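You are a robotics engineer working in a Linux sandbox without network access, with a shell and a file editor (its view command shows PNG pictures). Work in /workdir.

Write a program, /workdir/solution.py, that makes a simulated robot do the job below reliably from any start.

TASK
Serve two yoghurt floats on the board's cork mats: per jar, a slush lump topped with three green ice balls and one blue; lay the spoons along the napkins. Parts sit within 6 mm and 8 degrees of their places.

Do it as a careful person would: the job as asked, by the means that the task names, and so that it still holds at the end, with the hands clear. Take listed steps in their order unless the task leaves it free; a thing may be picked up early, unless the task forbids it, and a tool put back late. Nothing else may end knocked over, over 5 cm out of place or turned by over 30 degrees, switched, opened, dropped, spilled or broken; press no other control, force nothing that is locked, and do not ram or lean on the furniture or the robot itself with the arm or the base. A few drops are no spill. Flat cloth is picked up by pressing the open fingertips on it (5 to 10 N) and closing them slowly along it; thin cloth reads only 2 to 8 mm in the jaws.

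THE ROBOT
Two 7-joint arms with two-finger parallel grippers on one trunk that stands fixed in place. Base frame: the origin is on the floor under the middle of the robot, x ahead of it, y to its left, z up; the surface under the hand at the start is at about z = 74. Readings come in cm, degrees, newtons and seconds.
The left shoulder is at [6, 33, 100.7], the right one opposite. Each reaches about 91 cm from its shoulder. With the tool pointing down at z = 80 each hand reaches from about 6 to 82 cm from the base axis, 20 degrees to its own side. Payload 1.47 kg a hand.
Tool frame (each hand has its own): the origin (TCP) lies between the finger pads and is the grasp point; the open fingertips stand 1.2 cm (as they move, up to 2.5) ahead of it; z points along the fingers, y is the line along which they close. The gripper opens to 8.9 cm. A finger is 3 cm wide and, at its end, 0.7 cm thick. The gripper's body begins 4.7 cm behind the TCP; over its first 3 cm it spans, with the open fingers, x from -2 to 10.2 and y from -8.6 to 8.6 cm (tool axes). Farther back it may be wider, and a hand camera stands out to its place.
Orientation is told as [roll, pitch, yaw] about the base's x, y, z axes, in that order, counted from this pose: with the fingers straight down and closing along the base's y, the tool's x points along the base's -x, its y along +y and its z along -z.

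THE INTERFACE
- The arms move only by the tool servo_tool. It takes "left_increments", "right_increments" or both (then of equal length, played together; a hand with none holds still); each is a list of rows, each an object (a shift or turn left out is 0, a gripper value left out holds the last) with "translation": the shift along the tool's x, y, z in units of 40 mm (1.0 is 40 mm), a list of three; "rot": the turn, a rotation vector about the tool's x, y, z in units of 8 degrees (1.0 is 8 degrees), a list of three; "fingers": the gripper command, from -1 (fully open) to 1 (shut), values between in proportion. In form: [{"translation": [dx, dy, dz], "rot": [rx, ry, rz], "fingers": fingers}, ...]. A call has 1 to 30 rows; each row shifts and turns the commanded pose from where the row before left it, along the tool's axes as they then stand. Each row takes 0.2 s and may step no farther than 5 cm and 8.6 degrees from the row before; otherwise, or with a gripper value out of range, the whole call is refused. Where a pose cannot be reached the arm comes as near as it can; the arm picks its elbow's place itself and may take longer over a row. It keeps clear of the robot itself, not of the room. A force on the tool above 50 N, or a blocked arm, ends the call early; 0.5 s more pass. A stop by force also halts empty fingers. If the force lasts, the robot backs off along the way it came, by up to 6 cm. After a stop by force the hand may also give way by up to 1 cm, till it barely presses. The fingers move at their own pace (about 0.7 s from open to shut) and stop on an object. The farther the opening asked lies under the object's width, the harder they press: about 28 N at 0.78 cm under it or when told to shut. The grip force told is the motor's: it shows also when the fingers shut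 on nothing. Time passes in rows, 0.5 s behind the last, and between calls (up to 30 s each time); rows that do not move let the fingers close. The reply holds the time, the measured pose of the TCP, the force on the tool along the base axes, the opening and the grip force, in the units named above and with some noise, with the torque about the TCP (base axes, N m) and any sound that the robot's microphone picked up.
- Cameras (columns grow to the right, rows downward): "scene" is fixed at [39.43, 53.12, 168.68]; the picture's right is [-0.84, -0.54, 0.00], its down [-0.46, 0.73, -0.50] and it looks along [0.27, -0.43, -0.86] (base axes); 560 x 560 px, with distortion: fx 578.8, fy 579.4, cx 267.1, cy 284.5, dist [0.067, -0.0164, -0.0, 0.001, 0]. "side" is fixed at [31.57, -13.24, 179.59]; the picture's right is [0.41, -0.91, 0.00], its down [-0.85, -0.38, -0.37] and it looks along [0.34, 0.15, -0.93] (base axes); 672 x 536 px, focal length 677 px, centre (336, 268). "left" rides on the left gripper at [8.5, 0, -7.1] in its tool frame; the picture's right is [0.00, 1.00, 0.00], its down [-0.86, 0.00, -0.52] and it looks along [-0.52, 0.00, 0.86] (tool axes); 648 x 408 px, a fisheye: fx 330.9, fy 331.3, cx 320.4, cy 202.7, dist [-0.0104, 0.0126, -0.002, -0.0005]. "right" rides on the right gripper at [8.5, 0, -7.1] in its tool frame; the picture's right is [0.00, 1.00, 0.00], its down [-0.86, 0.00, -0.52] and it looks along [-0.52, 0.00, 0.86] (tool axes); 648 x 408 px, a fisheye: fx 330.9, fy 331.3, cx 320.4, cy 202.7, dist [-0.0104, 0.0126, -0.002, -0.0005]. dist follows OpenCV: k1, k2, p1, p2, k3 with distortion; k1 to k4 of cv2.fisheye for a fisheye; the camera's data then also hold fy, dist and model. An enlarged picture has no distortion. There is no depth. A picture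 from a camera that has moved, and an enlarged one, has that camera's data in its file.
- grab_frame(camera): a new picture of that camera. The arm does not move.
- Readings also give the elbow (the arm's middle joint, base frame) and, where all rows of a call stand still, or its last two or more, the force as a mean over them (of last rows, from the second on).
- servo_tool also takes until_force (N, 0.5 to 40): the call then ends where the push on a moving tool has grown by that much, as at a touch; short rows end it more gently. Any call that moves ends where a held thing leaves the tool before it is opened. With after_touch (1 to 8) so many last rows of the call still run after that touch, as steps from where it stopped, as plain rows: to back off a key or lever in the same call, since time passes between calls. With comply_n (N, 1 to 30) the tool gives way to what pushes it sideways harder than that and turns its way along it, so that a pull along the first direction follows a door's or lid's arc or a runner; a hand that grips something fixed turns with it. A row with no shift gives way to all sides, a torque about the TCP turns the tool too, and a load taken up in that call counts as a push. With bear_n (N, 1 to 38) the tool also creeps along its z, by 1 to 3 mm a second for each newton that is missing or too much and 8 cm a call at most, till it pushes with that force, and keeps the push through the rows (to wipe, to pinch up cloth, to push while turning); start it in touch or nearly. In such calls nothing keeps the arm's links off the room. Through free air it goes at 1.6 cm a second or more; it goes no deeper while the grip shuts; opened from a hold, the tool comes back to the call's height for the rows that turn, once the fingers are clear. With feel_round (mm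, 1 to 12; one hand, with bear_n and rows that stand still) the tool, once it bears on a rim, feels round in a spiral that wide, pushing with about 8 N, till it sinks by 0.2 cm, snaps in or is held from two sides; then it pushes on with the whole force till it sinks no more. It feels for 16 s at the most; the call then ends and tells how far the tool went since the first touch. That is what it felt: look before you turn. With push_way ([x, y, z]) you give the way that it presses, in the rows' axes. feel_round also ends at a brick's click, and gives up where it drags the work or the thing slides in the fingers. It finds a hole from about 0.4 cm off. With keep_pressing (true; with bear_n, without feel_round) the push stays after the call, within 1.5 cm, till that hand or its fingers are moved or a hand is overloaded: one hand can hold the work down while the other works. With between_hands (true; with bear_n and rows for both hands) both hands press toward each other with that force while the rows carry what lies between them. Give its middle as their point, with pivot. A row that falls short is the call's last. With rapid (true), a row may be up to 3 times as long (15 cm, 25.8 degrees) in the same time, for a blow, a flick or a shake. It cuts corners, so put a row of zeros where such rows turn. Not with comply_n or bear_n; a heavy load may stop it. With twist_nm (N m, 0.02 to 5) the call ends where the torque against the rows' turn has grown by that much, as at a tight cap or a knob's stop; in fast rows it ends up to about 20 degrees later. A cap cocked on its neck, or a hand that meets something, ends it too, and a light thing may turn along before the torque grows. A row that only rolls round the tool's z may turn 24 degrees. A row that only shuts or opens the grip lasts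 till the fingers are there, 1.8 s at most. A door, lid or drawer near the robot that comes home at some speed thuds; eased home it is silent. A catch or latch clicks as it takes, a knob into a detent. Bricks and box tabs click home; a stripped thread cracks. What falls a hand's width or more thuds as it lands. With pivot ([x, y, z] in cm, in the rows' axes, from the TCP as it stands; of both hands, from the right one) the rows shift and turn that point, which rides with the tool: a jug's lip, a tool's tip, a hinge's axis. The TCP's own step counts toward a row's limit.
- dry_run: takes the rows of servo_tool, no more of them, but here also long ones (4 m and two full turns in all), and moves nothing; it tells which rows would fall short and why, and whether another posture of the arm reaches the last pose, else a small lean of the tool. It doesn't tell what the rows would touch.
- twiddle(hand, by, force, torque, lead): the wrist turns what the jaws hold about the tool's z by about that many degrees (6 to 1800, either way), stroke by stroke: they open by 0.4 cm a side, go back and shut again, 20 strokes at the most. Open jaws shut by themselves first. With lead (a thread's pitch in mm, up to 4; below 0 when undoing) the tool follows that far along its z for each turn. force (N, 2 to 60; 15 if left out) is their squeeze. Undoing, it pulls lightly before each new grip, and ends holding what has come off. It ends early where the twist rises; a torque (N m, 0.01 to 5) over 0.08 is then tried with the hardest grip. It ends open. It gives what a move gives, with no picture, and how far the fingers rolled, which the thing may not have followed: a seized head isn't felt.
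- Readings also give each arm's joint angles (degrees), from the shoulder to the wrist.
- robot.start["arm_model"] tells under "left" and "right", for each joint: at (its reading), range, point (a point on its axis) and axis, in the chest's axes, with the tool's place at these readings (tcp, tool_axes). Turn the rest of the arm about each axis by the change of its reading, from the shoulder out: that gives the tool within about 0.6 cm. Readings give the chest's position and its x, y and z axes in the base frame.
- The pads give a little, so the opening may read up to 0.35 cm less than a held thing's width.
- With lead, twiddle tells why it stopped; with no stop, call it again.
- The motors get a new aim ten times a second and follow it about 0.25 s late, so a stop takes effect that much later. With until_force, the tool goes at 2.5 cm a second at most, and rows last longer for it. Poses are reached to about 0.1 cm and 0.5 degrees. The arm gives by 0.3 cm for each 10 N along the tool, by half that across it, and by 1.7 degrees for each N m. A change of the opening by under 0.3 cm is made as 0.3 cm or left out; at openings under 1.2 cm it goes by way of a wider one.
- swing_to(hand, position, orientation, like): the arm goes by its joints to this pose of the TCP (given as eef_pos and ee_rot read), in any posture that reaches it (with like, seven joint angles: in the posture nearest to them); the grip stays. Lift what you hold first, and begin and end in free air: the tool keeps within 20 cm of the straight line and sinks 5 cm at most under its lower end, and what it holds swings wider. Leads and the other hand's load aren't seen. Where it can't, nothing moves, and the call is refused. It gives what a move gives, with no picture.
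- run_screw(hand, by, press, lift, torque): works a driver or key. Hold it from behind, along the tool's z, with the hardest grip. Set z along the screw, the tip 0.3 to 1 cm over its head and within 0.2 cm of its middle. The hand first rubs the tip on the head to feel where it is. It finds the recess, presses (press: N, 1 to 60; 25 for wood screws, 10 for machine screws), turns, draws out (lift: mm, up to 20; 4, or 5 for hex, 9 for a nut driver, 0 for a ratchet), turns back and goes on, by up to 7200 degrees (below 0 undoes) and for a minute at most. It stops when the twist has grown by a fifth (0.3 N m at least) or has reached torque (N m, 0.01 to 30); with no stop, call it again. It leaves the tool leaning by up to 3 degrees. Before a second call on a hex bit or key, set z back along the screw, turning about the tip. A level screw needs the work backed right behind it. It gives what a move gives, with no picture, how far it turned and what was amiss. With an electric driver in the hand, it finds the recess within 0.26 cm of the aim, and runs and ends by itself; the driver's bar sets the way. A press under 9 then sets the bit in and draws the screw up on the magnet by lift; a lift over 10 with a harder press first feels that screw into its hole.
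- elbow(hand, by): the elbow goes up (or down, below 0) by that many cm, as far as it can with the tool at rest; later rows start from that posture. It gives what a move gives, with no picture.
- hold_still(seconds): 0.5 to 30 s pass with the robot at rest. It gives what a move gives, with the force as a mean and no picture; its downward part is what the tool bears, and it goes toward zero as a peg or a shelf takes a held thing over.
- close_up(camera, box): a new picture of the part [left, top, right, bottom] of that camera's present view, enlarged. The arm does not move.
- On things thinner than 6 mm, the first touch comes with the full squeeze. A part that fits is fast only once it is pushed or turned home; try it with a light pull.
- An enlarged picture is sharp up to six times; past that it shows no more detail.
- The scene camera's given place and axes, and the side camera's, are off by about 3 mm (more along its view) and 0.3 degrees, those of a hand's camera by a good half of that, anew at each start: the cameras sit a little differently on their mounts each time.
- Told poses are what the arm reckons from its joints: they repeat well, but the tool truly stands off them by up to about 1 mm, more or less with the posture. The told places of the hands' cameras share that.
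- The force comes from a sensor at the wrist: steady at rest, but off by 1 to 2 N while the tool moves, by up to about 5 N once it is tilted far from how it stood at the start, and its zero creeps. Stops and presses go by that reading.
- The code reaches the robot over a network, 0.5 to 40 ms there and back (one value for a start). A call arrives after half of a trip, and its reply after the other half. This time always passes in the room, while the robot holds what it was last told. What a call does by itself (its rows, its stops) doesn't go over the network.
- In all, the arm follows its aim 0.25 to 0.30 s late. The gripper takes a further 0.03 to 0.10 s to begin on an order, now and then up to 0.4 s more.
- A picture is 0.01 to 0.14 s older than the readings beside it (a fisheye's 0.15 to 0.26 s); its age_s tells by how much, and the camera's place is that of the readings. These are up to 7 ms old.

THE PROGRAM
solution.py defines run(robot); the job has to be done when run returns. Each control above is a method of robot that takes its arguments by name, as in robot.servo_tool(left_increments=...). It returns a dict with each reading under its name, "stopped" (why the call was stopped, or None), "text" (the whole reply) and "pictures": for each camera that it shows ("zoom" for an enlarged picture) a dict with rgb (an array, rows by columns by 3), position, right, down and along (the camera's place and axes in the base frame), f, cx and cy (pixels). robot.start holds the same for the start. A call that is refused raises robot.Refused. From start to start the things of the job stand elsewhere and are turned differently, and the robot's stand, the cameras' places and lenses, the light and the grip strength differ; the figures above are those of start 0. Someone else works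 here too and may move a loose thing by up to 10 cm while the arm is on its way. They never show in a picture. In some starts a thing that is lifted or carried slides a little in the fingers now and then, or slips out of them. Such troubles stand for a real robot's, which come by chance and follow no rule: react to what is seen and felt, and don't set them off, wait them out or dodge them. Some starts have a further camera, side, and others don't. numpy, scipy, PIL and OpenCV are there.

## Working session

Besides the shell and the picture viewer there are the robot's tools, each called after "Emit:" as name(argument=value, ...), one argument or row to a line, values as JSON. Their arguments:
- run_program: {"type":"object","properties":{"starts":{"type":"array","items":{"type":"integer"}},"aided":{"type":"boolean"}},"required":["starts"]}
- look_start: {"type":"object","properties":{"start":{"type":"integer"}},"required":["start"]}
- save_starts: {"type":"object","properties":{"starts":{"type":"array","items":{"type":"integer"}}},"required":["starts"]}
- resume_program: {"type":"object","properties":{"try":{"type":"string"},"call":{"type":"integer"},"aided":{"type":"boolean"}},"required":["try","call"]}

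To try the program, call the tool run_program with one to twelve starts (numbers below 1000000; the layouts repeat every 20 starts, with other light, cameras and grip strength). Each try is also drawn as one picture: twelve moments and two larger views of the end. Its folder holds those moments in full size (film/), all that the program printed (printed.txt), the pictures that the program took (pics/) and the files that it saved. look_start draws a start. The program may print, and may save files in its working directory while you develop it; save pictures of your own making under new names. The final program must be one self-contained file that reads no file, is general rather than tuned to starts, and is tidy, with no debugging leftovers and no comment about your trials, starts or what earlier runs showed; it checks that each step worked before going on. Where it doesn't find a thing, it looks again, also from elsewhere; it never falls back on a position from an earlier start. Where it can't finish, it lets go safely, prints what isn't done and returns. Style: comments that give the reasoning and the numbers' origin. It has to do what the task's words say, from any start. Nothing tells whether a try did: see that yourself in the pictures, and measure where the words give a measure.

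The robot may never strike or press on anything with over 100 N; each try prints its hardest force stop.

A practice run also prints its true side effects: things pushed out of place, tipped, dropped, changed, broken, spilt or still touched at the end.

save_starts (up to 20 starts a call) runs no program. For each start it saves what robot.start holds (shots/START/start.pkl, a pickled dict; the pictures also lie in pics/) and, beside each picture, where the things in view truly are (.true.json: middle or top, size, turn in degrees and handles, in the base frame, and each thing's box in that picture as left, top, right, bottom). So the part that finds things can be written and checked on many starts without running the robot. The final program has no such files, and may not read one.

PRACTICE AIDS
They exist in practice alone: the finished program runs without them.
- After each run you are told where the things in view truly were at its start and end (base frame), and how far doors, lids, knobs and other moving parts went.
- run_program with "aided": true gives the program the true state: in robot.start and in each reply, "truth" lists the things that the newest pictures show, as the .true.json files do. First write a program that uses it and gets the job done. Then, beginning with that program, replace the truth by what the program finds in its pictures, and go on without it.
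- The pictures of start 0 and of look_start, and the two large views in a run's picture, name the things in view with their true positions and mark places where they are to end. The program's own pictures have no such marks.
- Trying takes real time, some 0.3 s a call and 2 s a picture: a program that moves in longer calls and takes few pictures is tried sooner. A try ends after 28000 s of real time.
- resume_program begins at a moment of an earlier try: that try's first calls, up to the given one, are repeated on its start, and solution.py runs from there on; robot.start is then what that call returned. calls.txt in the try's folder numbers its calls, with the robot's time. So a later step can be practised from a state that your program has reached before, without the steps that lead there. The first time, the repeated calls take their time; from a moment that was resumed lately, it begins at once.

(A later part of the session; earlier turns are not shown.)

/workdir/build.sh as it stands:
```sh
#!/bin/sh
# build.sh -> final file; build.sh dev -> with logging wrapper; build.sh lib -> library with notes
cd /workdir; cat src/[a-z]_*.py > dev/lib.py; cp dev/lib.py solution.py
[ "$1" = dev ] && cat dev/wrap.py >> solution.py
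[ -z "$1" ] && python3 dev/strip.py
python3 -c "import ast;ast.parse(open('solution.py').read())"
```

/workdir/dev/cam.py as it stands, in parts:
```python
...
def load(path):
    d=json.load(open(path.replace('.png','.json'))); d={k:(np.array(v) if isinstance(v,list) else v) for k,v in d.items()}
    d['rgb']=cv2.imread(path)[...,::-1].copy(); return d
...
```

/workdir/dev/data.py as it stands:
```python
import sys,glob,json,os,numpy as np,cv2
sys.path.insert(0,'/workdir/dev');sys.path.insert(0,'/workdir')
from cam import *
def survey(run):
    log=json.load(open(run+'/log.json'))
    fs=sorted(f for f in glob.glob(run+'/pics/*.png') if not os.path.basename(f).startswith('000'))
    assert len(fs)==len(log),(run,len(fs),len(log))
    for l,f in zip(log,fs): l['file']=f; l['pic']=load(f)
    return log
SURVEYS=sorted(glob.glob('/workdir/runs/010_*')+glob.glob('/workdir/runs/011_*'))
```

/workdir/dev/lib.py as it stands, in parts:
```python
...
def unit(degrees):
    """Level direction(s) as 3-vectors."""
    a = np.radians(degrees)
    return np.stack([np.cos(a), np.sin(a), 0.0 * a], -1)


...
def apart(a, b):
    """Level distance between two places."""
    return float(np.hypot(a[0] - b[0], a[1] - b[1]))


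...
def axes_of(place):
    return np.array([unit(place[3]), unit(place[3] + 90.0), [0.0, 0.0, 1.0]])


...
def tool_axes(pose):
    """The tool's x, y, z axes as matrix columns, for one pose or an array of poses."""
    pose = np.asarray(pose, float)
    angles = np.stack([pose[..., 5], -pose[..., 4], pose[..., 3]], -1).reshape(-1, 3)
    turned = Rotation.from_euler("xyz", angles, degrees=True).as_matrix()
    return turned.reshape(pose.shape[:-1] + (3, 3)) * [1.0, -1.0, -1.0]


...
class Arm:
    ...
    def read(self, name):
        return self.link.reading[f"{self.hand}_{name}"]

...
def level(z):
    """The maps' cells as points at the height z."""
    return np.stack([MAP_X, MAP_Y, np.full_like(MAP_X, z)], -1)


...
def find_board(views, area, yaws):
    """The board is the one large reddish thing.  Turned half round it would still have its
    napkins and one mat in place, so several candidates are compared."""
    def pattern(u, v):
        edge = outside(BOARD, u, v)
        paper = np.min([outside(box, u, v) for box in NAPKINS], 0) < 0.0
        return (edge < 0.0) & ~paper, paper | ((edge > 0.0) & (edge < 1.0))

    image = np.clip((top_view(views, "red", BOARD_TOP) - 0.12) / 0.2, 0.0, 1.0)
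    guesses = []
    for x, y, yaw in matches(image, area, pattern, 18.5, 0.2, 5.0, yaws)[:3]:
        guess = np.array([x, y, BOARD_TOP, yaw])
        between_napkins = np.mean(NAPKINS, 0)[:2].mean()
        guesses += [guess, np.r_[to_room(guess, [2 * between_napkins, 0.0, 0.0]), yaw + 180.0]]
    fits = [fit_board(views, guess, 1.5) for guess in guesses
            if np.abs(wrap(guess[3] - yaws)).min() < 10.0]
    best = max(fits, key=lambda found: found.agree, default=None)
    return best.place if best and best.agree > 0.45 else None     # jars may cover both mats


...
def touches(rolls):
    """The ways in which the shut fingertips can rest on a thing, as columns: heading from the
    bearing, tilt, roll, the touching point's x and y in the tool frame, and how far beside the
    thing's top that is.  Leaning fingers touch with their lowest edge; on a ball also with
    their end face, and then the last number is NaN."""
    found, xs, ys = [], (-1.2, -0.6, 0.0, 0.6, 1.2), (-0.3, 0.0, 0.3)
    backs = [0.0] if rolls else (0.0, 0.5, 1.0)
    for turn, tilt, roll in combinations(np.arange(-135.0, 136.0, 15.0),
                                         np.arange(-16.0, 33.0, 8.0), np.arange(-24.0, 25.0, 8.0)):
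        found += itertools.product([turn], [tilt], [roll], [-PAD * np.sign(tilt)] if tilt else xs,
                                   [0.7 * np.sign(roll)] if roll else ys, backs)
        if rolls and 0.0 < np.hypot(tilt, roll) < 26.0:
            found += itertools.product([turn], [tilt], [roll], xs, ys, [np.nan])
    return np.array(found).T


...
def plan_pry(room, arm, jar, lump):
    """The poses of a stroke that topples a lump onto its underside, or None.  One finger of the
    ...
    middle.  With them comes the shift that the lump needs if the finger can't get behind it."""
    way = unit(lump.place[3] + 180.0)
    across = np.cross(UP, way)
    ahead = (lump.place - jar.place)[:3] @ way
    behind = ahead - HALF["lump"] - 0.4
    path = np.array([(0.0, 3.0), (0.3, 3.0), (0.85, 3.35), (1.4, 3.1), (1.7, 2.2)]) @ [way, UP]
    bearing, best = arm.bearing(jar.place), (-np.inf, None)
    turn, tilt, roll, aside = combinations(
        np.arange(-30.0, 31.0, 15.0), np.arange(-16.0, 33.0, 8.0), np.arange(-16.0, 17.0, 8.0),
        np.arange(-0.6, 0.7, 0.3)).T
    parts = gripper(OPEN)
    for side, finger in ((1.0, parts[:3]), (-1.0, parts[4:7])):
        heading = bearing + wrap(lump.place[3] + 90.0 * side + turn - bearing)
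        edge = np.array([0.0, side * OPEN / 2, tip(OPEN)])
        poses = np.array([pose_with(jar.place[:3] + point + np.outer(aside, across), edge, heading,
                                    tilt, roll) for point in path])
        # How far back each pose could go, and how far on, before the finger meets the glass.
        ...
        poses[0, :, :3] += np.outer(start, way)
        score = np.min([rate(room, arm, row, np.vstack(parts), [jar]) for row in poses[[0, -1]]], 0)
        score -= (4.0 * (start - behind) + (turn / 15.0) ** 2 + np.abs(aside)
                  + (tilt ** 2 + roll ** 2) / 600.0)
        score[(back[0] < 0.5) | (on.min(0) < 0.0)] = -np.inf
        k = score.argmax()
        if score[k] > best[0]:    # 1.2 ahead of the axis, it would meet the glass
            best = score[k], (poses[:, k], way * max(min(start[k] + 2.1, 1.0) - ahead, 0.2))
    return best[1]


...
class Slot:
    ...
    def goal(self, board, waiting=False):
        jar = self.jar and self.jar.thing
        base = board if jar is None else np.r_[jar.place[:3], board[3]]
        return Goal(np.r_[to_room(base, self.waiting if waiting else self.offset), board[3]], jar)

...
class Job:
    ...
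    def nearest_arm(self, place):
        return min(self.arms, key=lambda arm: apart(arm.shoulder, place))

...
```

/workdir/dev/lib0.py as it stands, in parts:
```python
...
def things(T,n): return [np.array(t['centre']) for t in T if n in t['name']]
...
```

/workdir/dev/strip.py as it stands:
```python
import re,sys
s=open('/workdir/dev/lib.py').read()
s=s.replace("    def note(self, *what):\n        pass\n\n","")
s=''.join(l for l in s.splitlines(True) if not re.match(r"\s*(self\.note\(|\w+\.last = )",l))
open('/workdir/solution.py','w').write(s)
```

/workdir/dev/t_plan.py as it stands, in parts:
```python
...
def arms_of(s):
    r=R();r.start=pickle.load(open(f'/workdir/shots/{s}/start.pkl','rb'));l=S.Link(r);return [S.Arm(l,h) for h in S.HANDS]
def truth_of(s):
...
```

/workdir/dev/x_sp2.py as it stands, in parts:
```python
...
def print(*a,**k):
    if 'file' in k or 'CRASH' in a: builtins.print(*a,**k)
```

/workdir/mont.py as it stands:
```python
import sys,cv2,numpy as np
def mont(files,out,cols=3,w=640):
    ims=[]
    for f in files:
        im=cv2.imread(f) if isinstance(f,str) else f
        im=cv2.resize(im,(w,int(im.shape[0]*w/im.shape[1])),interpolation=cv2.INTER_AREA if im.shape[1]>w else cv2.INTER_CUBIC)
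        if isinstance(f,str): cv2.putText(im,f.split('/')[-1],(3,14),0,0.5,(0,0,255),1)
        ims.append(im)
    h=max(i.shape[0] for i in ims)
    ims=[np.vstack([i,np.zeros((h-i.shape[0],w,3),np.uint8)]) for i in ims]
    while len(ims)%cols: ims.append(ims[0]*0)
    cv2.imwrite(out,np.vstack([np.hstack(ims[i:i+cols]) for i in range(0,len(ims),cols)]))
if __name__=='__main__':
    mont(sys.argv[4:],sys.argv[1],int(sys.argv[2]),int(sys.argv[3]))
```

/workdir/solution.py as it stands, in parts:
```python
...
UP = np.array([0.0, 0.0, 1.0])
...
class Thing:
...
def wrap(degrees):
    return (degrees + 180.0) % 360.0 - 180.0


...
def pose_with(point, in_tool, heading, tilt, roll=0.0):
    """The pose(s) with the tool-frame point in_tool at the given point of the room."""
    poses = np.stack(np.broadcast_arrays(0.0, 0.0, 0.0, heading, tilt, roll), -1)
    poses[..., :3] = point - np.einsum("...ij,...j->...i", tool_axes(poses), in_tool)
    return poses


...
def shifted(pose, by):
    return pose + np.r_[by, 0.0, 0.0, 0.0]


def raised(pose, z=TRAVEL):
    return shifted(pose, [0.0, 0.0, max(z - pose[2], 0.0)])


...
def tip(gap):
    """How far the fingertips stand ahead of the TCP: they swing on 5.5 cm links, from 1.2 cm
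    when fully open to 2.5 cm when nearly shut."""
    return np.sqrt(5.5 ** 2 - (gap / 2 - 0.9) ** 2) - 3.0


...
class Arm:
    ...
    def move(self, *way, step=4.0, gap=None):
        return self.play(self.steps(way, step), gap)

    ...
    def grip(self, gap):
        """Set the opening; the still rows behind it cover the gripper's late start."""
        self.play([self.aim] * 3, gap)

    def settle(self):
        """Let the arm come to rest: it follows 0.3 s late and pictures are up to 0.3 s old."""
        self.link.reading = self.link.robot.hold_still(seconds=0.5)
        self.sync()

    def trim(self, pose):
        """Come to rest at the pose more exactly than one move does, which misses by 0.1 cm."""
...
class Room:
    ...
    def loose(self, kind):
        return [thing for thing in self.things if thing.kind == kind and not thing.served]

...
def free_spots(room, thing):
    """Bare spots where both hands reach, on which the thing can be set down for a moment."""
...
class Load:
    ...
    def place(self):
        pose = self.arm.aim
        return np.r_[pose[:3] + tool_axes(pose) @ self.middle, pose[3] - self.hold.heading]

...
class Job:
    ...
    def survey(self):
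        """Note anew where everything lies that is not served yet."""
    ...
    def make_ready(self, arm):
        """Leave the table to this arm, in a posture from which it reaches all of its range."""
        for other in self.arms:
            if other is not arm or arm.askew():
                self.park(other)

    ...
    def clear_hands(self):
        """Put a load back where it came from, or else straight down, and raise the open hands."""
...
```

View /tmp/a.png

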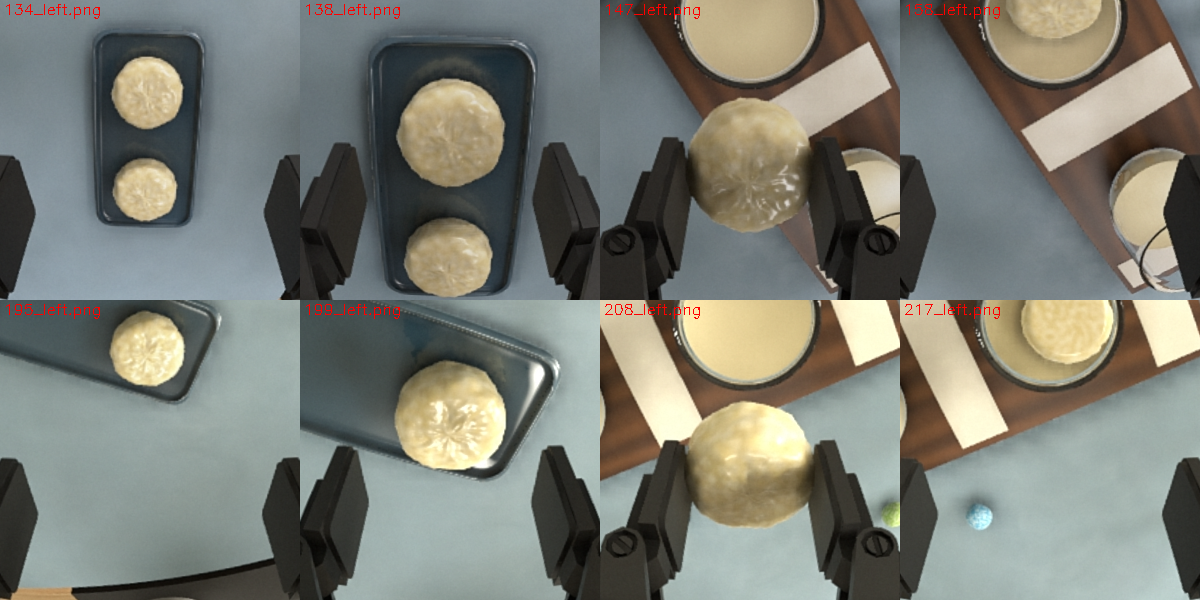

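```bash
cd /workdir && cat > dev/drops.py <<'EOF'
from d2 import *
import re
rows=[]
for run in sorted(glob.glob('/workdir/runs/*_start*')):
    if int(os.path.basename(run)[:3])<int(sys.argv[1]) or not os.path.exists(run+'/log.json') or not os.path.exists(run+'/notes.txt'): continue
    log=json.load(open(run+'/log.json'));notes=open(run+'/notes.txt').read()
    for i,l in enumerate(log[:-1]):
        if l.get('load') and l['load'][0]=='lump' and 'put_in_jar' in l['by'] and l['truth']:
            m=re.search(r'\[%d t\d+\] release \[([^\]]*)\] ([\d.]+) ([-\d.]+)'%(i+1),notes)
            if not m: continue
            pose=np.array(m[1].split(),float)
            js=[t for t in l['truth'] if t['name']=='glass jar'];j=min(js,key=lambda t:S.apart(t['centre'],pose))
            tcp=np.array(l['pose'][:3]);A=S.tool_axes(l['pose'])
            h=[t for t in l['truth'] if t['name']=='slush lump' and np.linalg.norm(t['centre']-tcp)<5]
            n=[t for t in log[i+1]['truth'] or [] if t['name']=='slush lump' and S.apart(t['centre'],j['centre'])<3]
            if not h or not n: continue
            h,n=h[0],n[0];mid=(h['centre']-tcp)@A
            at=pose[:3]+S.tool_axes(pose)@mid-j['centre']
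            ax=S.axes_of(np.r_[0,0,0,pose[3]])
            rows.append((os.path.basename(run),pose[4],l['pose'][4],h['tilt'],*mid,float(m[2]),float(m[3]),*(ax@at),*(ax@(np.array(n['centre'])-j['centre'])),n['tilt']))
import pickle;pickle.dump(rows,open('/tmp/drops.pkl','wb'))
a=np.array([r[1:] for r in rows]);print(len(a))
for t in np.unique(a[:,0].round()):
    b=a[a[:,0].round()==t];off=np.hypot(b[:,11],b[:,12]);print('tilt',t,len(b),'bad',(b[:,-1]>10).sum(),'off mean %.2f'%off.mean(),'mean xy',b[:,11:13].mean(0),'sd',b[:,11:13].std(0),'at',b[:,8:11].mean(0),b[:,8:11].std(0))
for r in rows:
    if r[-1]>10: print(r[0],np.array(r[1:]))
EOF
cd dev && python3 drops.py 20
```

```text
111
tilt 0.0 91 bad 17 off mean 0.65 mean xy [0.01 0.08] sd [0.53 0.5 ] at [0.02 0.04 4.91] [0.08 0.06 0.13]
tilt 1.0 1 bad 0 off mean 0.85 mean xy [-0.14  0.84] sd [0. 0.] at [0.06 0.02 4.99] [0. 0. 0.]
tilt 8.0 12 bad 2 off mean 0.75 mean xy [0.16 0.29] sd [0.57 0.38] at [-0.03  0.05  5.  ] [0.06 0.06 0.1 ]
tilt 16.0 4 bad 0 off mean 0.57 mean xy [ 0.53 -0.01] sd [0.34 0.24] at [-0.01  0.06  5.13] [0.05 0.03 0.04]
tilt 24.0 3 bad 0 off mean 0.88 mean xy [ 0.37 -0.71] sd [0.2  0.34] at [0.   0.01 5.21] [0.05 0.02 0.07]
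022_start169 [-0.1  16.3  16.    0.05  0.01  2.29  4.84  2.3   0.01  0.1   4.83 -0.24  1.02  1.1  42.  ]
022_start169 [ 0.   15.8  16.    0.02  0.03  2.25  4.84  2.6  -0.06  0.01  4.91 -0.88  0.53  1.2  94.  ]
037_start106 [ 0.3  15.8  16.    0.08  0.03  2.16  4.72  5.9   0.03 -0.01  5.05  0.11 -0.4   1.2  96.  ]
037_start169 [ 0.   16.3  16.   -0.02  0.    2.25  4.8   5.7  -0.02  0.09  4.83  0.23  0.82  1.2  96.  ]
037_start169 [-0.1  16.1  16.   -0.03  0.05  2.25  4.76  4.4  -0.03  0.06  4.87 -0.99  0.11  1.3  90.  ]
037_start295 [ 0.3  15.9  16.    0.1   0.06  2.25  4.8   5.3   0.02  0.02  4.9  -0.91  0.17  1.1  46.  ]
037_start421 [ 0.1  16.1  16.    0.09  0.04  2.13  4.8   6.4  -0.04 -0.06  5.03  1.17 -0.1   1.3  66.  ]
044_start169 [ 0.2  15.7  16.   -0.04 -0.06  2.29  4.76  4.9   0.05  0.23  4.83  0.13  1.35  1.2  84.  ]
044_start484 [ 7.9  16.    8.    0.13 -0.08  2.28  4.76  6.6   0.04  0.18  5.06  0.81  0.    1.2  96.  ]
044_start526 [ 0.2  16.1  16.   -0.03 -0.07  2.19  4.76  3.6  -0.02  0.02  4.94 -0.35 -0.78  1.3  90.  ]
044_start568 [ 0.5  15.8  16.   -0.01 -0.04  2.23  4.77  5.8   0.05  0.11  5.03 -0.35  0.64  1.2  84.  ]
044_start611 [ 0.1  16.   16.    0.05 -0.05  1.77  4.76  5.6   0.16  0.04  5.33  0.6   0.2   1.3  90.  ]
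046_start826 [-0.1  16.2  16.    0.05  0.01  2.22  4.73  9.2  -0.05  0.04  4.91  0.5   0.74  1.2  53.  ]
046_start889 [-0.2  15.9  16.   -0.05 -0.06  2.23  4.71  6.2  -0.09 -0.01  4.97 -0.19  0.93  1.2  63.  ]
046_start910 [ 0.   16.   16.    0.08 -0.01  2.29  4.81  6.5   0.08 -0.02  4.87  0.21 -0.57  1.2  96.  ]
046_start937 [ 7.9  16.    8.   -0.05 -0.04  2.25  4.75  5.3   0.02  0.04  5.11  0.    0.81  1.2  96.  ]
060_start1014 [ 0.1  15.8  16.    0.04 -0.05  2.29  4.75  5.5  -0.05  0.05  4.91  0.71  0.76  1.1  42.  ]
060_start1014 [ 0.2  16.   16.    0.07  0.01  2.25  4.75  5.9  -0.   -0.07  4.93 -1.05 -0.38  1.2  53.  ]
060_start993 [ 0.2  15.9  16.    0.18 -0.04  2.24  4.75  7.6   0.17 -0.    4.94 -0.45  0.91  1.1  44.  ]
```

```bash
cd /workdir
cat > dev/x_drop.py <<'EOF'


np.set_printoptions(precision=2, suppress=True, linewidth=200)
def run(robot):
    job = Job(robot); job.clear_hands(); job.survey()
    room, arm = job.room, job.arms[0]
    job.make_ready(arm)
    out = open('notes.txt', 'w')
    def truth():
        arm.settle()
        return [t for t in robot.grab_frame(camera=arm.hand)['truth'] if t['name'] == 'slush lump']
    lumps = room.loose('lump')
    def pick(c, z=0.1):
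        p = pose_with(np.array(c) - z * UP, [0, 0, tip(4.9)], 0.0, 0.0)
        arm.move(raised(arm.aim, 82), raised(p, 82), gap=7.0); arm.move(p, step=2); arm.grip(4.52); arm.settle()
        return p
    spot = next(free_spots(room, lumps[0])).place
    print('spot', spot, file=out)
    c = lumps.pop(0).place[:3]
    arm.move(raised(arm.aim, 95), np.r_[c[:2], 95, 0, 0, 0])
    for h, tilt, how in TRIALS:
        p = pick(c)
        mid = (np.array(c) - p[:3]) @ tool_axes(p)
        q = pose_with(np.r_[spot[:2], 75.3 + h], mid, 0.0, tilt)
        arm.move(raised(arm.aim, 90), raised(q, 90), q, step=3) if apart(arm.aim, q) > 6 else arm.move(q, step=2)
        arm.trim(q)
        t0 = min(truth(), key=lambda t: apart(t['centre'], spot))
        if how == 'fast': arm.grip(6.6)
        else:
            for g in how: arm.grip(g)
            arm.grip(6.6)
        arm.move(raised(arm.aim, 86))
        t1 = min(truth(), key=lambda t: apart(t['centre'], spot))
        print(h, tilt, how, 'before', t0['tilt'], 'off', np.array(t1['centre']) - t0['centre'], 'yaw', wrap(t1['yaw'] - t0['yaw']), 'tilt', t1['tilt'], file=out, flush=True)
        c = t1['centre']
        if 20 < t1['tilt'] < 160:
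            if not lumps: break
            spot = spot + [0, 0, 0, 0]; room.things.append(Thing('jar', np.r_[c, 0]))
            spot = next(free_spots(room, lumps[0])).place
            c = lumps.pop(0).place[:3]
            arm.move(raised(arm.aim, 95), np.r_[c[:2], 95, 0, 0, 0])
EOF
./build.sh lib; cat dev/x_drop.py >> solution.py; echo "TRIALS=[(h,0,'fast') for _ in range(6) for h in (1.0,2.4,4.8)]" >> solution.py
```

```text
(no output)
```

Emit:
run_program(
  starts=[2000],
  aided=true,
)

```text
start 2000: the program ran to its end; ended at 335 s after 304 calls; force stops 0; side effects: none; picture: runs/062_start2000/film.png
truly, at the start (base frame, cm): serving board middle [72.7, 3.4, 74.9], turned 95.0 degrees; glass jar middle [70.4, 43.0, 78.6], turned -114.0 degrees; slush lump middle [56.8, 40.8, 75.7], turned -79.0 degrees; float spoon middle [76.9, -18.6, 76.1], turned -97.0 degrees; green ice ball middle [54.2, 3.0, 75.2], turned 37.0 degrees; green ice ball middle [52.5, -37.7, 75.2], turned 174.0 degrees; green ice ball middle [57.3, -3.5, 75.2], turned 18.0 degrees; blue ice ball middle [52.1, -6.5, 75.2], turned -139.0 degrees; glass jar middle [55.7, 18.6, 78.6], turned -150.0 degrees; slush lump middle [58.3, 33.0, 75.7], turned -79.0 degrees; float spoon middle [76.2, -23.8, 76.1], turned -97.0 degrees; green ice ball middle [59.5, 7.4, 75.2], turned 148.0 degrees; green ice ball middle [59.8, -10.2, 75.2], turned 175.0 degrees; green ice ball middle [66.6, -39.6, 75.2], turned -160.0 degrees; blue ice ball middle [40.4, -5.1, 75.2], turned -157.0 degrees; slush dish middle [57.6, 36.9, 74.4], turned -79.0 degrees
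truly, at the end (base frame, cm): serving board middle [72.7, 3.4, 74.9], turned 95.0 degrees; glass jar middle [70.4, 43.0, 78.6], turned -114.0 degrees; slush lump middle [46.9, -0.3, 75.3], turned -46.0 degrees; float spoon middle [76.9, -18.6, 76.1], turned -97.0 degrees; green ice ball middle [62.8, 4.2, 75.2], turned -41.0 degrees; green ice ball middle [52.5, -37.7, 75.2], turned 174.0 degrees; green ice ball middle [57.3, -3.5, 75.2], turned 18.0 degrees; blue ice ball middle [52.1, -6.5, 75.2], turned -139.0 degrees; glass jar middle [55.7, 18.6, 78.6], turned -150.0 degrees; slush lump middle [58.3, 33.0, 75.7], turned -79.0 degrees; float spoon middle [76.2, -23.8, 76.1], turned -97.0 degrees; green ice ball middle [62.1, 10.8, 75.2], turned 129.0 degrees; green ice ball middle [59.8, -10.2, 75.2], turned 175.0 degrees; green ice ball middle [66.6, -39.6, 75.2], turned -160.0 degrees; blue ice ball middle [35.3, -9.0, 75.2], turned -161.0 degrees; ice ball mould middle [60.5, -24.0, 74.4], turned -90.0 degrees
```

```bash
cd /workdir && cat runs/062*/notes.txt | sort -s -k1,1
```

```text
1.0 0 fast before 1 off [-0.2  0.  -0.9] yaw 0.0 tilt 0
1.0 0 fast before 0 off [-0.2  0.1 -1.1] yaw 1.0 tilt 0
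1.0 0 fast before 0 off [ 0.1  0.4 -1. ] yaw 2.0 tilt 0
1.0 0 fast before 1 off [-0.1 -0.3 -1.1] yaw 5.0 tilt 0
1.0 0 fast before 0 off [-0.2 -0.1 -1. ] yaw 2.0 tilt 0
1.0 0 fast before 0 off [ 0.7 -0.3 -1. ] yaw 1.0 tilt 0
2.4 0 fast before 0 off [ 2.2  1.5 -2.4] yaw 0.0 tilt 0
2.4 0 fast before 0 off [-0.1  0.2 -2.5] yaw 1.0 tilt 0
2.4 0 fast before 0 off [ 0.8  2.1 -2.5] yaw 2.0 tilt 0
2.4 0 fast before 1 off [-1.6  0.  -2.4] yaw 0.0 tilt 0
2.4 0 fast before 0 off [-0.3 -0.8 -2.4] yaw -2.0 tilt 0
2.4 0 fast before 1 off [ 1.   1.2 -2.4] yaw 4.0 tilt 0
4.8 0 fast before 1 off [ 5.2  1.3 -4.7] yaw -2.0 tilt 0
4.8 0 fast before 1 off [ 1.6 -0.6 -4.8] yaw 6.0 tilt 0
4.8 0 fast before 0 off [-0.3  1.4 -4.7] yaw 8.0 tilt 0
4.8 0 fast before 0 off [-3.6  0.8 -4.8] yaw -6.0 tilt 0
4.8 0 fast before 1 off [-3.7 -3.  -4.7] yaw 20.0 tilt 0
4.8 0 fast before 0 off [-0.1 -0.3 -4.8] yaw -11.0 tilt 0
spot [47.   0.  75.3  0. ]
```

```bash
cd /workdir && ./build.sh lib; cat dev/x_drop.py >> solution.py; echo "TRIALS=[(4.8,t,'fast') for _ in range(6) for t in (4,8,14,20,30)]" >> solution.py
```

```text
(no output)
```

Emit:
run_program(
  starts=[2001],
  aided=true,
)

```text
start 2001: the program crashed; ended at 357 s after 316 calls; force stops 0; side effects: none; picture: runs/063_start2001/film.png
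truly, at the start (base frame, cm): serving board middle [55.6, 6.2, 74.9], turned -85.0 degrees; glass jar middle [70.2, 34.4, 78.6], turned 3.0 degrees; slush lump middle [52.7, 38.7, 75.7], turned -94.0 degrees; float spoon middle [80.7, -15.7, 76.1], turned -92.0 degrees; green ice ball middle [64.8, -33.3, 75.2], turned -31.0 degrees; green ice ball middle [71.1, -4.5, 75.2], turned -13.0 degrees; green ice ball middle [67.4, -25.3, 75.2], turned 138.0 degrees; blue ice ball middle [42.5, -10.8, 75.2], turned 172.0 degrees; glass jar middle [72.3, 20.5, 78.6], turned 60.0 degrees; slush lump middle [52.1, 30.7, 75.7], turned -94.0 degrees; float spoon middle [80.5, -20.9, 76.1], turned -92.0 degrees; green ice ball middle [70.4, 4.5, 75.2], turned -37.0 degrees; green ice ball middle [69.7, -11.7, 75.2], turned 26.0 degrees; green ice ball middle [70.1, -16.8, 75.2], turned -82.0 degrees; blue ice ball middle [77.5, -35.0, 75.2], turned -4.0 degrees; slush dish middle [52.4, 34.7, 74.4], turned -94.0 degrees
truly, at the end (base frame, cm): serving board middle [55.8, 6.2, 74.9], turned -84.0 degrees; glass jar middle [70.2, 34.4, 78.6], turned 3.0 degrees; slush lump middle [47.7, 2.0, 76.2], turned -66.0 degrees; float spoon middle [80.7, -15.7, 76.1], turned -92.0 degrees; green ice ball middle [64.8, -33.3, 75.2], turned -31.0 degrees; green ice ball middle [71.1, -4.5, 75.2], turned -13.0 degrees; green ice ball middle [67.4, -25.3, 75.2], turned 138.0 degrees; blue ice ball middle [42.5, -10.8, 75.2], turned 172.0 degrees; glass jar middle [72.3, 20.5, 78.6], turned 60.0 degrees; slush lump middle [52.1, 30.7, 75.7], turned -94.0 degrees; float spoon middle [80.5, -20.9, 76.1], turned -92.0 degrees; green ice ball middle [70.4, 4.5, 75.2], turned -37.0 degrees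; green ice ball middle [69.7, -11.7, 75.2], turned 26.0 degrees; green ice ball middle [70.1, -16.8, 75.2], turned -82.0 degrees; blue ice ball middle [77.5, -35.0, 75.2], turned -4.0 degrees; ice ball mould middle [55.5, -24.0, 74.4], turned -90.0 degrees
Traceback (most recent call last):
  File "solution.py", line 2143, in run
    arm.trim(q)
    ~~~~~~~~^^^
  File "solution.py", line 355, in trim
    self.play([pose])
    ~~~~~~~~~^^^^^^^^
  File "solution.py", line 307, in play
    return self.link.play({self: poses}, gap, **options)
           ~~~~~~~~~~~~~~^^^^^^^^^^^^^^^^^^^^^^^^^^^^^^^
  File "solution.py", line 372, in play
    self.reading = self.robot.servo_tool(**rows, **options)
                   ~~~~~~~~~~~~~~~~~~~~~^^^^^^^^^^^^^^^^^^^
Refused: row 1 steps farther than a row can; nothing moved
```

```bash
cd /workdir && cat runs/063*/notes.txt | sort -s -n -k2,2
```

```text
spot [41.   0.  75.3  0. ]
4.8 4 fast before 4 off [ 3.   0.3 -4.6] yaw 5.0 tilt 0
4.8 4 fast before 0 off [0. 0. 0.] yaw 0.0 tilt 0
4.8 4 fast before 4 off [ 0.5 -0.5 -4.7] yaw 0.0 tilt 0
4.8 4 fast before 4 off [ 2.5 -1.6 -4.7] yaw -6.0 tilt 0
4.8 8 fast before 8 off [ 4.9  1.4 -4.8] yaw -5.0 tilt 0
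4.8 8 fast before 0 off [0. 0. 0.] yaw 0.0 tilt 0
4.8 8 fast before 8 off [ 5.7 -4.3 -4.8] yaw -2.0 tilt 0
4.8 8 fast before 8 off [ 2.4 -0.7 -4.7] yaw -7.0 tilt 0
4.8 14 fast before 14 off [ 3.9  0.7 -4.9] yaw -6.0 tilt 0
4.8 14 fast before 14 off [ 5.2 -6.6 -4.7] yaw 114.0 tilt 180
4.8 14 fast before 14 off [-0.8  0.  -4.8] yaw 3.0 tilt 0
4.8 14 fast before 14 off [ 2.5  0.  -4.7] yaw -13.0 tilt 0
4.8 20 fast before 20 off [ 5.3 -3.2 -4.9] yaw 69.0 tilt 180
4.8 20 fast before 160 off [ 4.5  0.1 -4.7] yaw -12.0 tilt 180
4.8 20 fast before 20 off [ 6.  -5.7 -4.8] yaw -38.0 tilt 180
4.8 20 fast before 20 off [ 4.9 -5.  -4.8] yaw 114.0 tilt 180
4.8 30 fast before 150 off [ 2.2 -0.2 -4.7] yaw 26.0 tilt 180
4.8 30 fast before 150 off [ 5.9 -1.7 -4.8] yaw -24.0 tilt 0
4.8 30 fast before 150 off [ 6.4 -4.7 -4.7] yaw -17.0 tilt 0
```

```bash
cd /workdir
cat dev/data.py; cat > dev/pry1.py <<'EOF'
from d2 import *
import pickle
class R: pass
tot=0;none=0
for s in range(20):
    r=R();r.start=pickle.load(open(f'/workdir/shots/{s}/start.pkl','rb'));job=S.Job(r);room=job.room
    T=[t for f in glob.glob(f'/workdir/shots/{s}/**/*.true.json',recursive=True) for t in (lambda j:j if isinstance(j,list) else j.get('things',j))(json.load(open(f)))]
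    b=[t for t in T if t['name']=='serving board'][0];room.board=np.r_[b['centre'][:2],75.7,b['yaw']]
    jars=[S.Thing('jar',sl.goal(room.board).place,True) for sl in job.slots[:2]];room.things=list(jars)
    for jar in jars:
        line=''
        for tilt,off in ((45,1.0),(90,0.7)):
            for yaw in range(0,360,30):
                lump=S.Thing('lump',np.r_[jar.place[:3]+1.2*S.UP-off*S.unit(yaw),yaw],True,tilt)
                ps=[S.plan_pry(room,a,jar,lump) is not None for a in job.arms]
                near=job.arms.index(job.nearest_arm(jar.place))
                line+='.' if ps[near] else 'o' if any(ps) else 'X'
            line+=' '
            break
        if set(line)!={'.',' '}: print(s,jar.place[:2],[round(S.apart(a.shoulder,jar.place)) for a in job.arms],line,flush=True)
EOF
cd dev; time python3 pry1.py
```

```text
import sys,glob,json,os,numpy as np,cv2
sys.path.insert(0,'/workdir/dev');sys.path.insert(0,'/workdir')
from cam import *
def survey(run):
    log=json.load(open(run+'/log.json'))
    fs=sorted(f for f in glob.glob(run+'/pics/*.png') if not os.path.basename(f).startswith('000'))
    assert len(fs)==len(log),(run,len(fs),len(log))
    for l,f in zip(log,fs): l['file']=f; l['pic']=load(f)
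    return log
SURVEYS=sorted(glob.glob('/workdir/runs/010_*')+glob.glob('/workdir/runs/011_*'))
2 [76.29  2.08] [77, 79] .....oX..... 
real	5m27.638s
user	5m12.462s
sys	0m12.610s
```

```bash
cd /workdir && cat dev/x_right.py; echo ------; cat dev/t_right.py; grep -n "" runs/061_start2002/calls.txt | sed -n 126,136p; grep -n "" runs/061_start2009/calls.txt | sed -n 178,205p | tr '\n' ' '
```

```text
def run(robot):
    j = DevJob(robot); j.strokes = 12
    try:
        j.clear_hands(); j.survey(); j.review()
    except Exception:
        traceback.print_exc(file=NOTES); print('CRASH', traceback.format_exc()[-300:])
    json.dump(LOG, open('log.json', 'w'))
------
import json,sys,glob,re
for run in sorted(glob.glob(f'/workdir/runs/{sys.argv[1]}_*')):
    L=json.load(open(run+'/log.json'));last=None
    for line in open(run+'/notes.txt'):
        if re.search('stock|stroke|topple|TROUBLE|Error',line):
            m=re.match(r'\[(\d+)',line);ex=''
            if 'stock' in line:
                l=L[int(m[1])-1]
                ex=[(t['centre'],t['tilt']) for t in l['truth'] if t['name']=='slush lump' and abs(t['centre'][1]-l['pose'][1])<9]
            print(line.strip()[:170].replace('np.float64',''),ex)
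126:126 174.9 s servo_tool
127:127 176.0 s hold_still
128:128 176.8 s servo_tool
129:129 177.8 s hold_still
130:130 179.4 s servo_tool
131:131 180.7 s servo_tool
132:132 182.7 s servo_tool
133:133 183.7 s hold_still
134:134 183.7 s grab_frame
135:135 185.7 s servo_tool
136:136 187.5 s servo_tool
178:178 247.5 s grab_frame 179:179 249.9 s servo_tool 180:180 253.1 s servo_tool 181:181 254.1 s hold_still 182:182 255.5 s servo_tool 183:183 256.9 s servo_tool 184:184 258.9 s servo_tool 185:185 259.9 s hold_still 186:186 259.9 s grab_frame 187:187 261.2 s servo_tool 188:188 263.6 s servo_tool 189:189 265.0 s servo_tool 190:190 269.2 s servo_tool 191:191 270.2 s hold_still 192:192 271.0 s servo_tool 193:193 272.0 s hold_still 194:194 272.8 s servo_tool 195:195 273.8 s hold_still 196:196 274.6 s servo_tool 197:197 275.6 s hold_still 198:198 278.0 s servo_tool 199:199 279.2 s servo_tool 200:200 281.4 s servo_tool 201:201 283.2 s servo_tool 202:202 285.4 s servo_tool 203:203 286.4 s hold_still 204:204 286.4 s grab_frame 205:205 288.0 s servo_tool 
```

```bash
cd /workdir && cat > dev/pry2.py <<'EOF'
from d2 import *
import pickle,inspect
class R: pass
src=inspect.getsource(S.plan_pry)
s=2
r=R();r.start=pickle.load(open(f'/workdir/shots/{s}/start.pkl','rb'));job=S.Job(r);room=job.room
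room.board=np.r_[65.3,1.7,75.7,-178]
jars=[S.Thing('jar',sl.goal(room.board).place,True) for sl in job.slots[:2]];room.things=list(jars);jar=jars[0]
for name,new in (('roll24',src.replace("np.arange(-16.0, 17.0, 8.0)","np.arange(-24.0, 25.0, 8.0)")),('turn45',src.replace("np.arange(-30.0, 31.0, 15.0)","np.arange(-45.0, 46.0, 15.0)"))):
  exec(new.replace("return best[1]","return best"),S.__dict__)
  for yaw in (135,150,165,180,195):
    lump=S.Thing('lump',np.r_[jar.place[:3]+1.2*S.UP-1.0*S.unit(yaw),yaw],True,45)
    ps=[S.plan_pry(room,a,jar,lump) for a in job.arms]
    print(name,yaw,*[(round(float(p[0]),1),p[1] and p[1][0][0][3:]) for p in ps],flush=True)
EOF
cd dev; time python3 pry2.py
```

```text
roll24 135 (-inf, None) (-2.1, array([45., 24., -8.]))
roll24 150 (-inf, None) (-3.2, array([ 60.,  24., -16.]))
roll24 165 (-inf, None) (-16.5, array([45., 24., -8.]))
roll24 180 (-inf, None) (-inf, None)
roll24 195 (-5.3, array([-75.,  24.,  16.])) (-inf, None)
turn45 135 (-inf, None) (-2.1, array([45., 24., -8.]))
turn45 150 (-inf, None) (-3.2, array([ 60.,  24., -16.]))
turn45 165 (-inf, None) (-16.5, array([45., 24., -8.]))
turn45 180 (-inf, None) (-inf, None)
turn45 195 (-5.3, array([-75.,  24.,  16.])) (-inf, None)
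real	0m4.836s
user	0m4.690s
sys	0m0.199s
```

```bash
cd /workdir && python3 - <<'EOF'
import pickle,numpy as np
rows=pickle.load(open('/tmp/drops.pkl','rb'))
a=np.array([r[1:] for r in rows]);b=a[a[:,0]<2]
print(np.sort(b[:,5]).round(2))
from collections import defaultdict
d=defaultdict(list)
for r in rows: d[int(r[0].split('start')[1])%20].append(int(r[-1]>10))
print({k:f"{sum(v)}/{len(v)}" for k,v in sorted(d.items())})
EOF
grep -h "TROUBLE" runs/0[2-6]*/notes.txt | sed 's/: .*//' | sort | uniq -c | sort -rn | head -30
```

```text
[1.27 1.77 2.13 2.13 2.13 2.16 2.16 2.16 2.18 2.18 2.19 2.19 2.19 2.19
 2.2  2.2  2.2  2.2  2.2  2.21 2.21 2.21 2.21 2.21 2.22 2.22 2.22 2.22
 2.23 2.23 2.23 2.23 2.23 2.23 2.23 2.24 2.24 2.24 2.24 2.24 2.24 2.24
 2.24 2.24 2.24 2.24 2.25 2.25 2.25 2.25 2.25 2.25 2.25 2.25 2.25 2.25
 2.25 2.25 2.25 2.25 2.26 2.26 2.26 2.26 2.27 2.27 2.27 2.27 2.27 2.27
 2.28 2.28 2.28 2.29 2.29 2.29 2.29 2.29 2.29 2.29 2.3  2.3  2.31 2.31
 2.32 2.32 2.32 2.33 2.34 2.35 2.37 2.4 ]
{0: '0/6', 1: '1/4', 2: '0/8', 3: '0/4', 4: '1/6', 5: '0/4', 6: '3/8', 7: '0/6', 8: '1/8', 9: '6/8', 10: '1/8', 11: '1/6', 12: '0/6', 13: '1/4', 14: '2/4', 15: '1/2', 16: '0/4', 17: '1/7', 18: '0/4', 19: '0/4'}
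    127 TROUBLE the spoon is not in the fingers
     84 TROUBLE the lump can't be brought to its place
     44 TROUBLE no spoon can be reached
     21 TROUBLE the spoon is not where it was
     15 TROUBLE the lump is not where it was
     14 TROUBLE the spoon can't be brought to its place
     12 TROUBLE an arm fell short of its aim
     10 TROUBLE the jar is not where it was
      9 TROUBLE the lump slipped out of the fingers
      8 TROUBLE the green is not in the fingers
      7 TROUBLE the lump is not in the fingers
      7 TROUBLE the fingers met something on the way down to the spoon
      7 TROUBLE the board is not where it was
      7 TROUBLE no spoon is in view
      7 TROUBLE no lump is in view
      7 TROUBLE no green is in view
      6 TROUBLE the blue is not where it was
      4 TROUBLE the left arm did not arrive
      3 TROUBLE the jar is not in the fingers
      3 TROUBLE the green is not where it was
      3 TROUBLE a jar is not where it was
      2 TROUBLE the spoon slipped out of the fingers
      2 TROUBLE the jar slipped out of the fingers
      2 TROUBLE the jar slid down in the fingers
      2 TROUBLE the blue is not in the fingers
      1 TROUBLE there is no room to turn a spoon over
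      1 TROUBLE the right arm did not arrive
      1 TROUBLE the lump did not land in the jar
      1 TROUBLE the jar is not where it was put
      1 TROUBLE the green did not land in the jar
```

```bash
cd /workdir && cat > dev/x_high.py <<'EOF'


np.set_printoptions(precision=2, suppress=True, linewidth=200)
def run(robot):
    job = Job(robot); job.clear_hands(); job.survey()
    room, arm = job.room, job.arms[0]
    job.make_ready(arm)
    out = open('notes.txt', 'w')
    def truth(c):
        arm.settle()
        return min([t for t in robot.grab_frame(camera=arm.hand)['truth'] if t['name'] == 'slush lump'], key=lambda t: apart(t['centre'], c))
    c = room.loose('lump')[0].place[:3]
    arm.move(raised(arm.aim, 95), np.r_[c[:2], 95, 0, 0, 0])
    for z, heading, tilt in TRIALS:
        arm.move(raised(arm.aim, 82), np.r_[c[:2], 84, heading, tilt, 0], gap=7.0)
        t0 = truth(c); c = np.array(t0['centre'])
        p = pose_with(c + z * UP, [0, 0, tip(4.9)], heading, tilt)
        arm.move(p, step=2); arm.trim(p); arm.grip(4.52); arm.settle()
        g, f = arm.gap, arm.read('grip_force')
        st = arm.move(shifted(p, [0, 0, 1.0]), shifted(p, [0, 0, 1.0]) + [0, 0, 0, 0, 0, 0], step=1)
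        t1 = truth(c)
        if t1['centre'][2] > c[2] + 0.5:
            st = arm.move(shifted(p, [0, 0, 3.0]), shifted(p, [6, 0, 3.0]) + [0, 0, 0, 20, 16, 0], shifted(p, [0, 0, 3.0]), step=2)
            time0 = arm.link.reading['time_s']; robot.hold_still(seconds=10)
            arm.move(shifted(p, [0, 0, 1.0]), step=1)
        t2 = truth(c)
        print(z, heading, tilt, 'gap', g, f, 'lifted', np.array(t1['centre']) - c, t1['tilt'], 'after', np.array(t2['centre']) - c, t2['tilt'], arm.gap, st, file=out, flush=True)
        arm.move(shifted(p, [0, 0, 0.1]), step=1); arm.grip(7.0)
EOF
./build.sh lib; cat dev/x_high.py >> solution.py; echo "TRIALS=[(z,h,0) for z in (-0.1,0.2,0.4,0.6,0.8,1.0) for h in (0,30)]+[(z+0.3,0,24) for z in (-0.1,0.4,0.7,1.0)]" >> solution.py
```

```text
(no output)
```

Emit:
run_program(
  starts=[2009],
  aided=true,
)

```text
start 2009: the program ran to its end; ended at 506 s after 335 calls; force stops 0; side effects: none; picture: runs/064_start2009/film.png
truly, at the start (base frame, cm): serving board middle [61.5, -1.6, 74.9], turned -97.0 degrees; glass jar middle [82.7, 17.2, 78.6], turned 86.0 degrees; slush lump middle [56.2, 30.4, 75.7], turned -125.0 degrees; float spoon middle [71.4, -26.4, 76.1], turned -87.0 degrees; green ice ball middle [39.4, -9.7, 75.2], turned -155.0 degrees; green ice ball middle [50.0, -44.8, 75.2], turned -50.0 degrees; green ice ball middle [31.0, -21.4, 75.2], turned 159.0 degrees; blue ice ball middle [49.7, 7.0, 75.2], turned -97.0 degrees; glass jar middle [84.1, 31.7, 78.6], turned 138.0 degrees; slush lump middle [51.7, 23.9, 75.7], turned -125.0 degrees; float spoon middle [71.6, -31.6, 76.1], turned -87.0 degrees; green ice ball middle [44.7, -18.5, 75.2], turned -91.0 degrees;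 green ice ball middle [76.0, -19.0, 75.2], turned 168.0 degrees; green ice ball middle [59.7, -43.2, 75.2], turned -35.0 degrees; blue ice ball middle [45.7, -34.8, 75.2], turned -89.0 degrees; ice ball mould middle [55.5, -29.0, 74.4], turned -90.0 degrees
truly, at the end (base frame, cm): serving board middle [61.5, -1.6, 74.9], turned -97.0 degrees; glass jar middle [82.7, 17.2, 78.6], turned 86.0 degrees; slush lump middle [56.2, 30.4, 75.7], turned -125.0 degrees; float spoon middle [71.4, -26.4, 76.1], turned -87.0 degrees; green ice ball middle [39.4, -9.7, 75.2], turned -155.0 degrees; green ice ball middle [50.0, -44.8, 75.2], turned -50.0 degrees; green ice ball middle [31.0, -21.4, 75.2], turned 159.0 degrees; blue ice ball middle [49.7, 7.0, 75.2], turned -97.0 degrees; glass jar middle [84.1, 31.7, 78.6], turned 138.0 degrees; slush lump middle [52.0, 23.3, 75.7], turned -120.0 degrees; float spoon middle [71.6, -31.6, 76.1], turned -87.0 degrees; green ice ball middle [44.7, -18.5, 75.2], turned -91.0 degrees; green ice ball middle [76.0, -19.0, 75.2], turned 168.0 degrees; green ice ball middle [59.7, -43.2, 75.2], turned -35.0 degrees; blue ice ball middle [45.7, -34.8, 75.2], turned -89.0 degrees; slush dish middle [53.9, 27.1, 74.4], turned -125.0 degrees
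```

```bash
cd /workdir && cat runs/064*/notes.txt
```

```text
-0.1 0 0 gap 4.8 7.0 lifted [0.  0.  0.9] 0 after [0. 0. 1.] 0 4.8 None
-0.1 30 0 gap 4.76 6.7 lifted [0.1 0.1 0.8] 3 after [0.1 0.1 0.9] 3 4.72 None
0.2 0 0 gap 4.76 6.3 lifted [0.1 0.  0.9] 0 after [0.1 0.  1. ] 0 4.76 None
0.2 30 0 gap 4.76 5.6 lifted [-0.1 -0.1  1. ] 0 after [ 0.  -0.1  1. ] 0 4.76 None
0.4 0 0 gap 4.76 6.6 lifted [0.  0.  0.9] 0 after [0.  0.  0.9] 0 4.76 None
0.4 30 0 gap 4.72 4.7 lifted [0. 0. 1.] 0 after [0. 0. 1.] 0 4.72 None
0.6 0 0 gap 4.76 5.9 lifted [0.1 0.  0.8] 1 after [0.1 0.  1. ] 0 4.76 None
0.6 30 0 gap 4.72 4.8 lifted [ 0.  -0.1  1. ] 0 after [ 0.  -0.1  1. ] 0 4.72 None
0.8 0 0 gap 4.6 3.1 lifted [-0.2  0.   0. ] 0 after [-0.2  0.   0. ] 0 4.48 stopped in row 3 (left hand): the held thing left the tool; the commanded pose is now the measured one
0.8 30 0 gap 4.72 3.9 lifted [0.1 0.  1.1] 1 after [0.1 0.  0.9] 3 4.72 None
1.0 0 0 gap 4.56 2.4 lifted [0. 0. 0.] 0 after [0. 0. 0.] 0 4.48 stopped in row 3 (left hand): the held thing left the tool; the commanded pose is now the measured one
1.0 30 0 gap 4.64 2.8 lifted [0. 0. 0.] 0 after [0. 0. 0.] 0 4.52 stopped in row 3 (left hand): the held thing left the tool; the commanded pose is now the measured one
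0.19999999999999998 0 24 gap 4.76 6.7 lifted [0.  0.  0.8] 0 after [0. 0. 1.] 0 4.76 None
0.7 0 24 gap 4.76 5.9 lifted [0.  0.  0.9] 1 after [0. 0. 1.] 0 4.76 None
1.0 0 24 gap 4.6 2.3 lifted [0.2 0.  0. ] 0 after [0.2 0.  0. ] 0 4.52 None
1.3 0 24 gap 4.56 0.1 lifted [0. 0. 0.] 0 after [0. 0. 0.] 0 4.56 None
```

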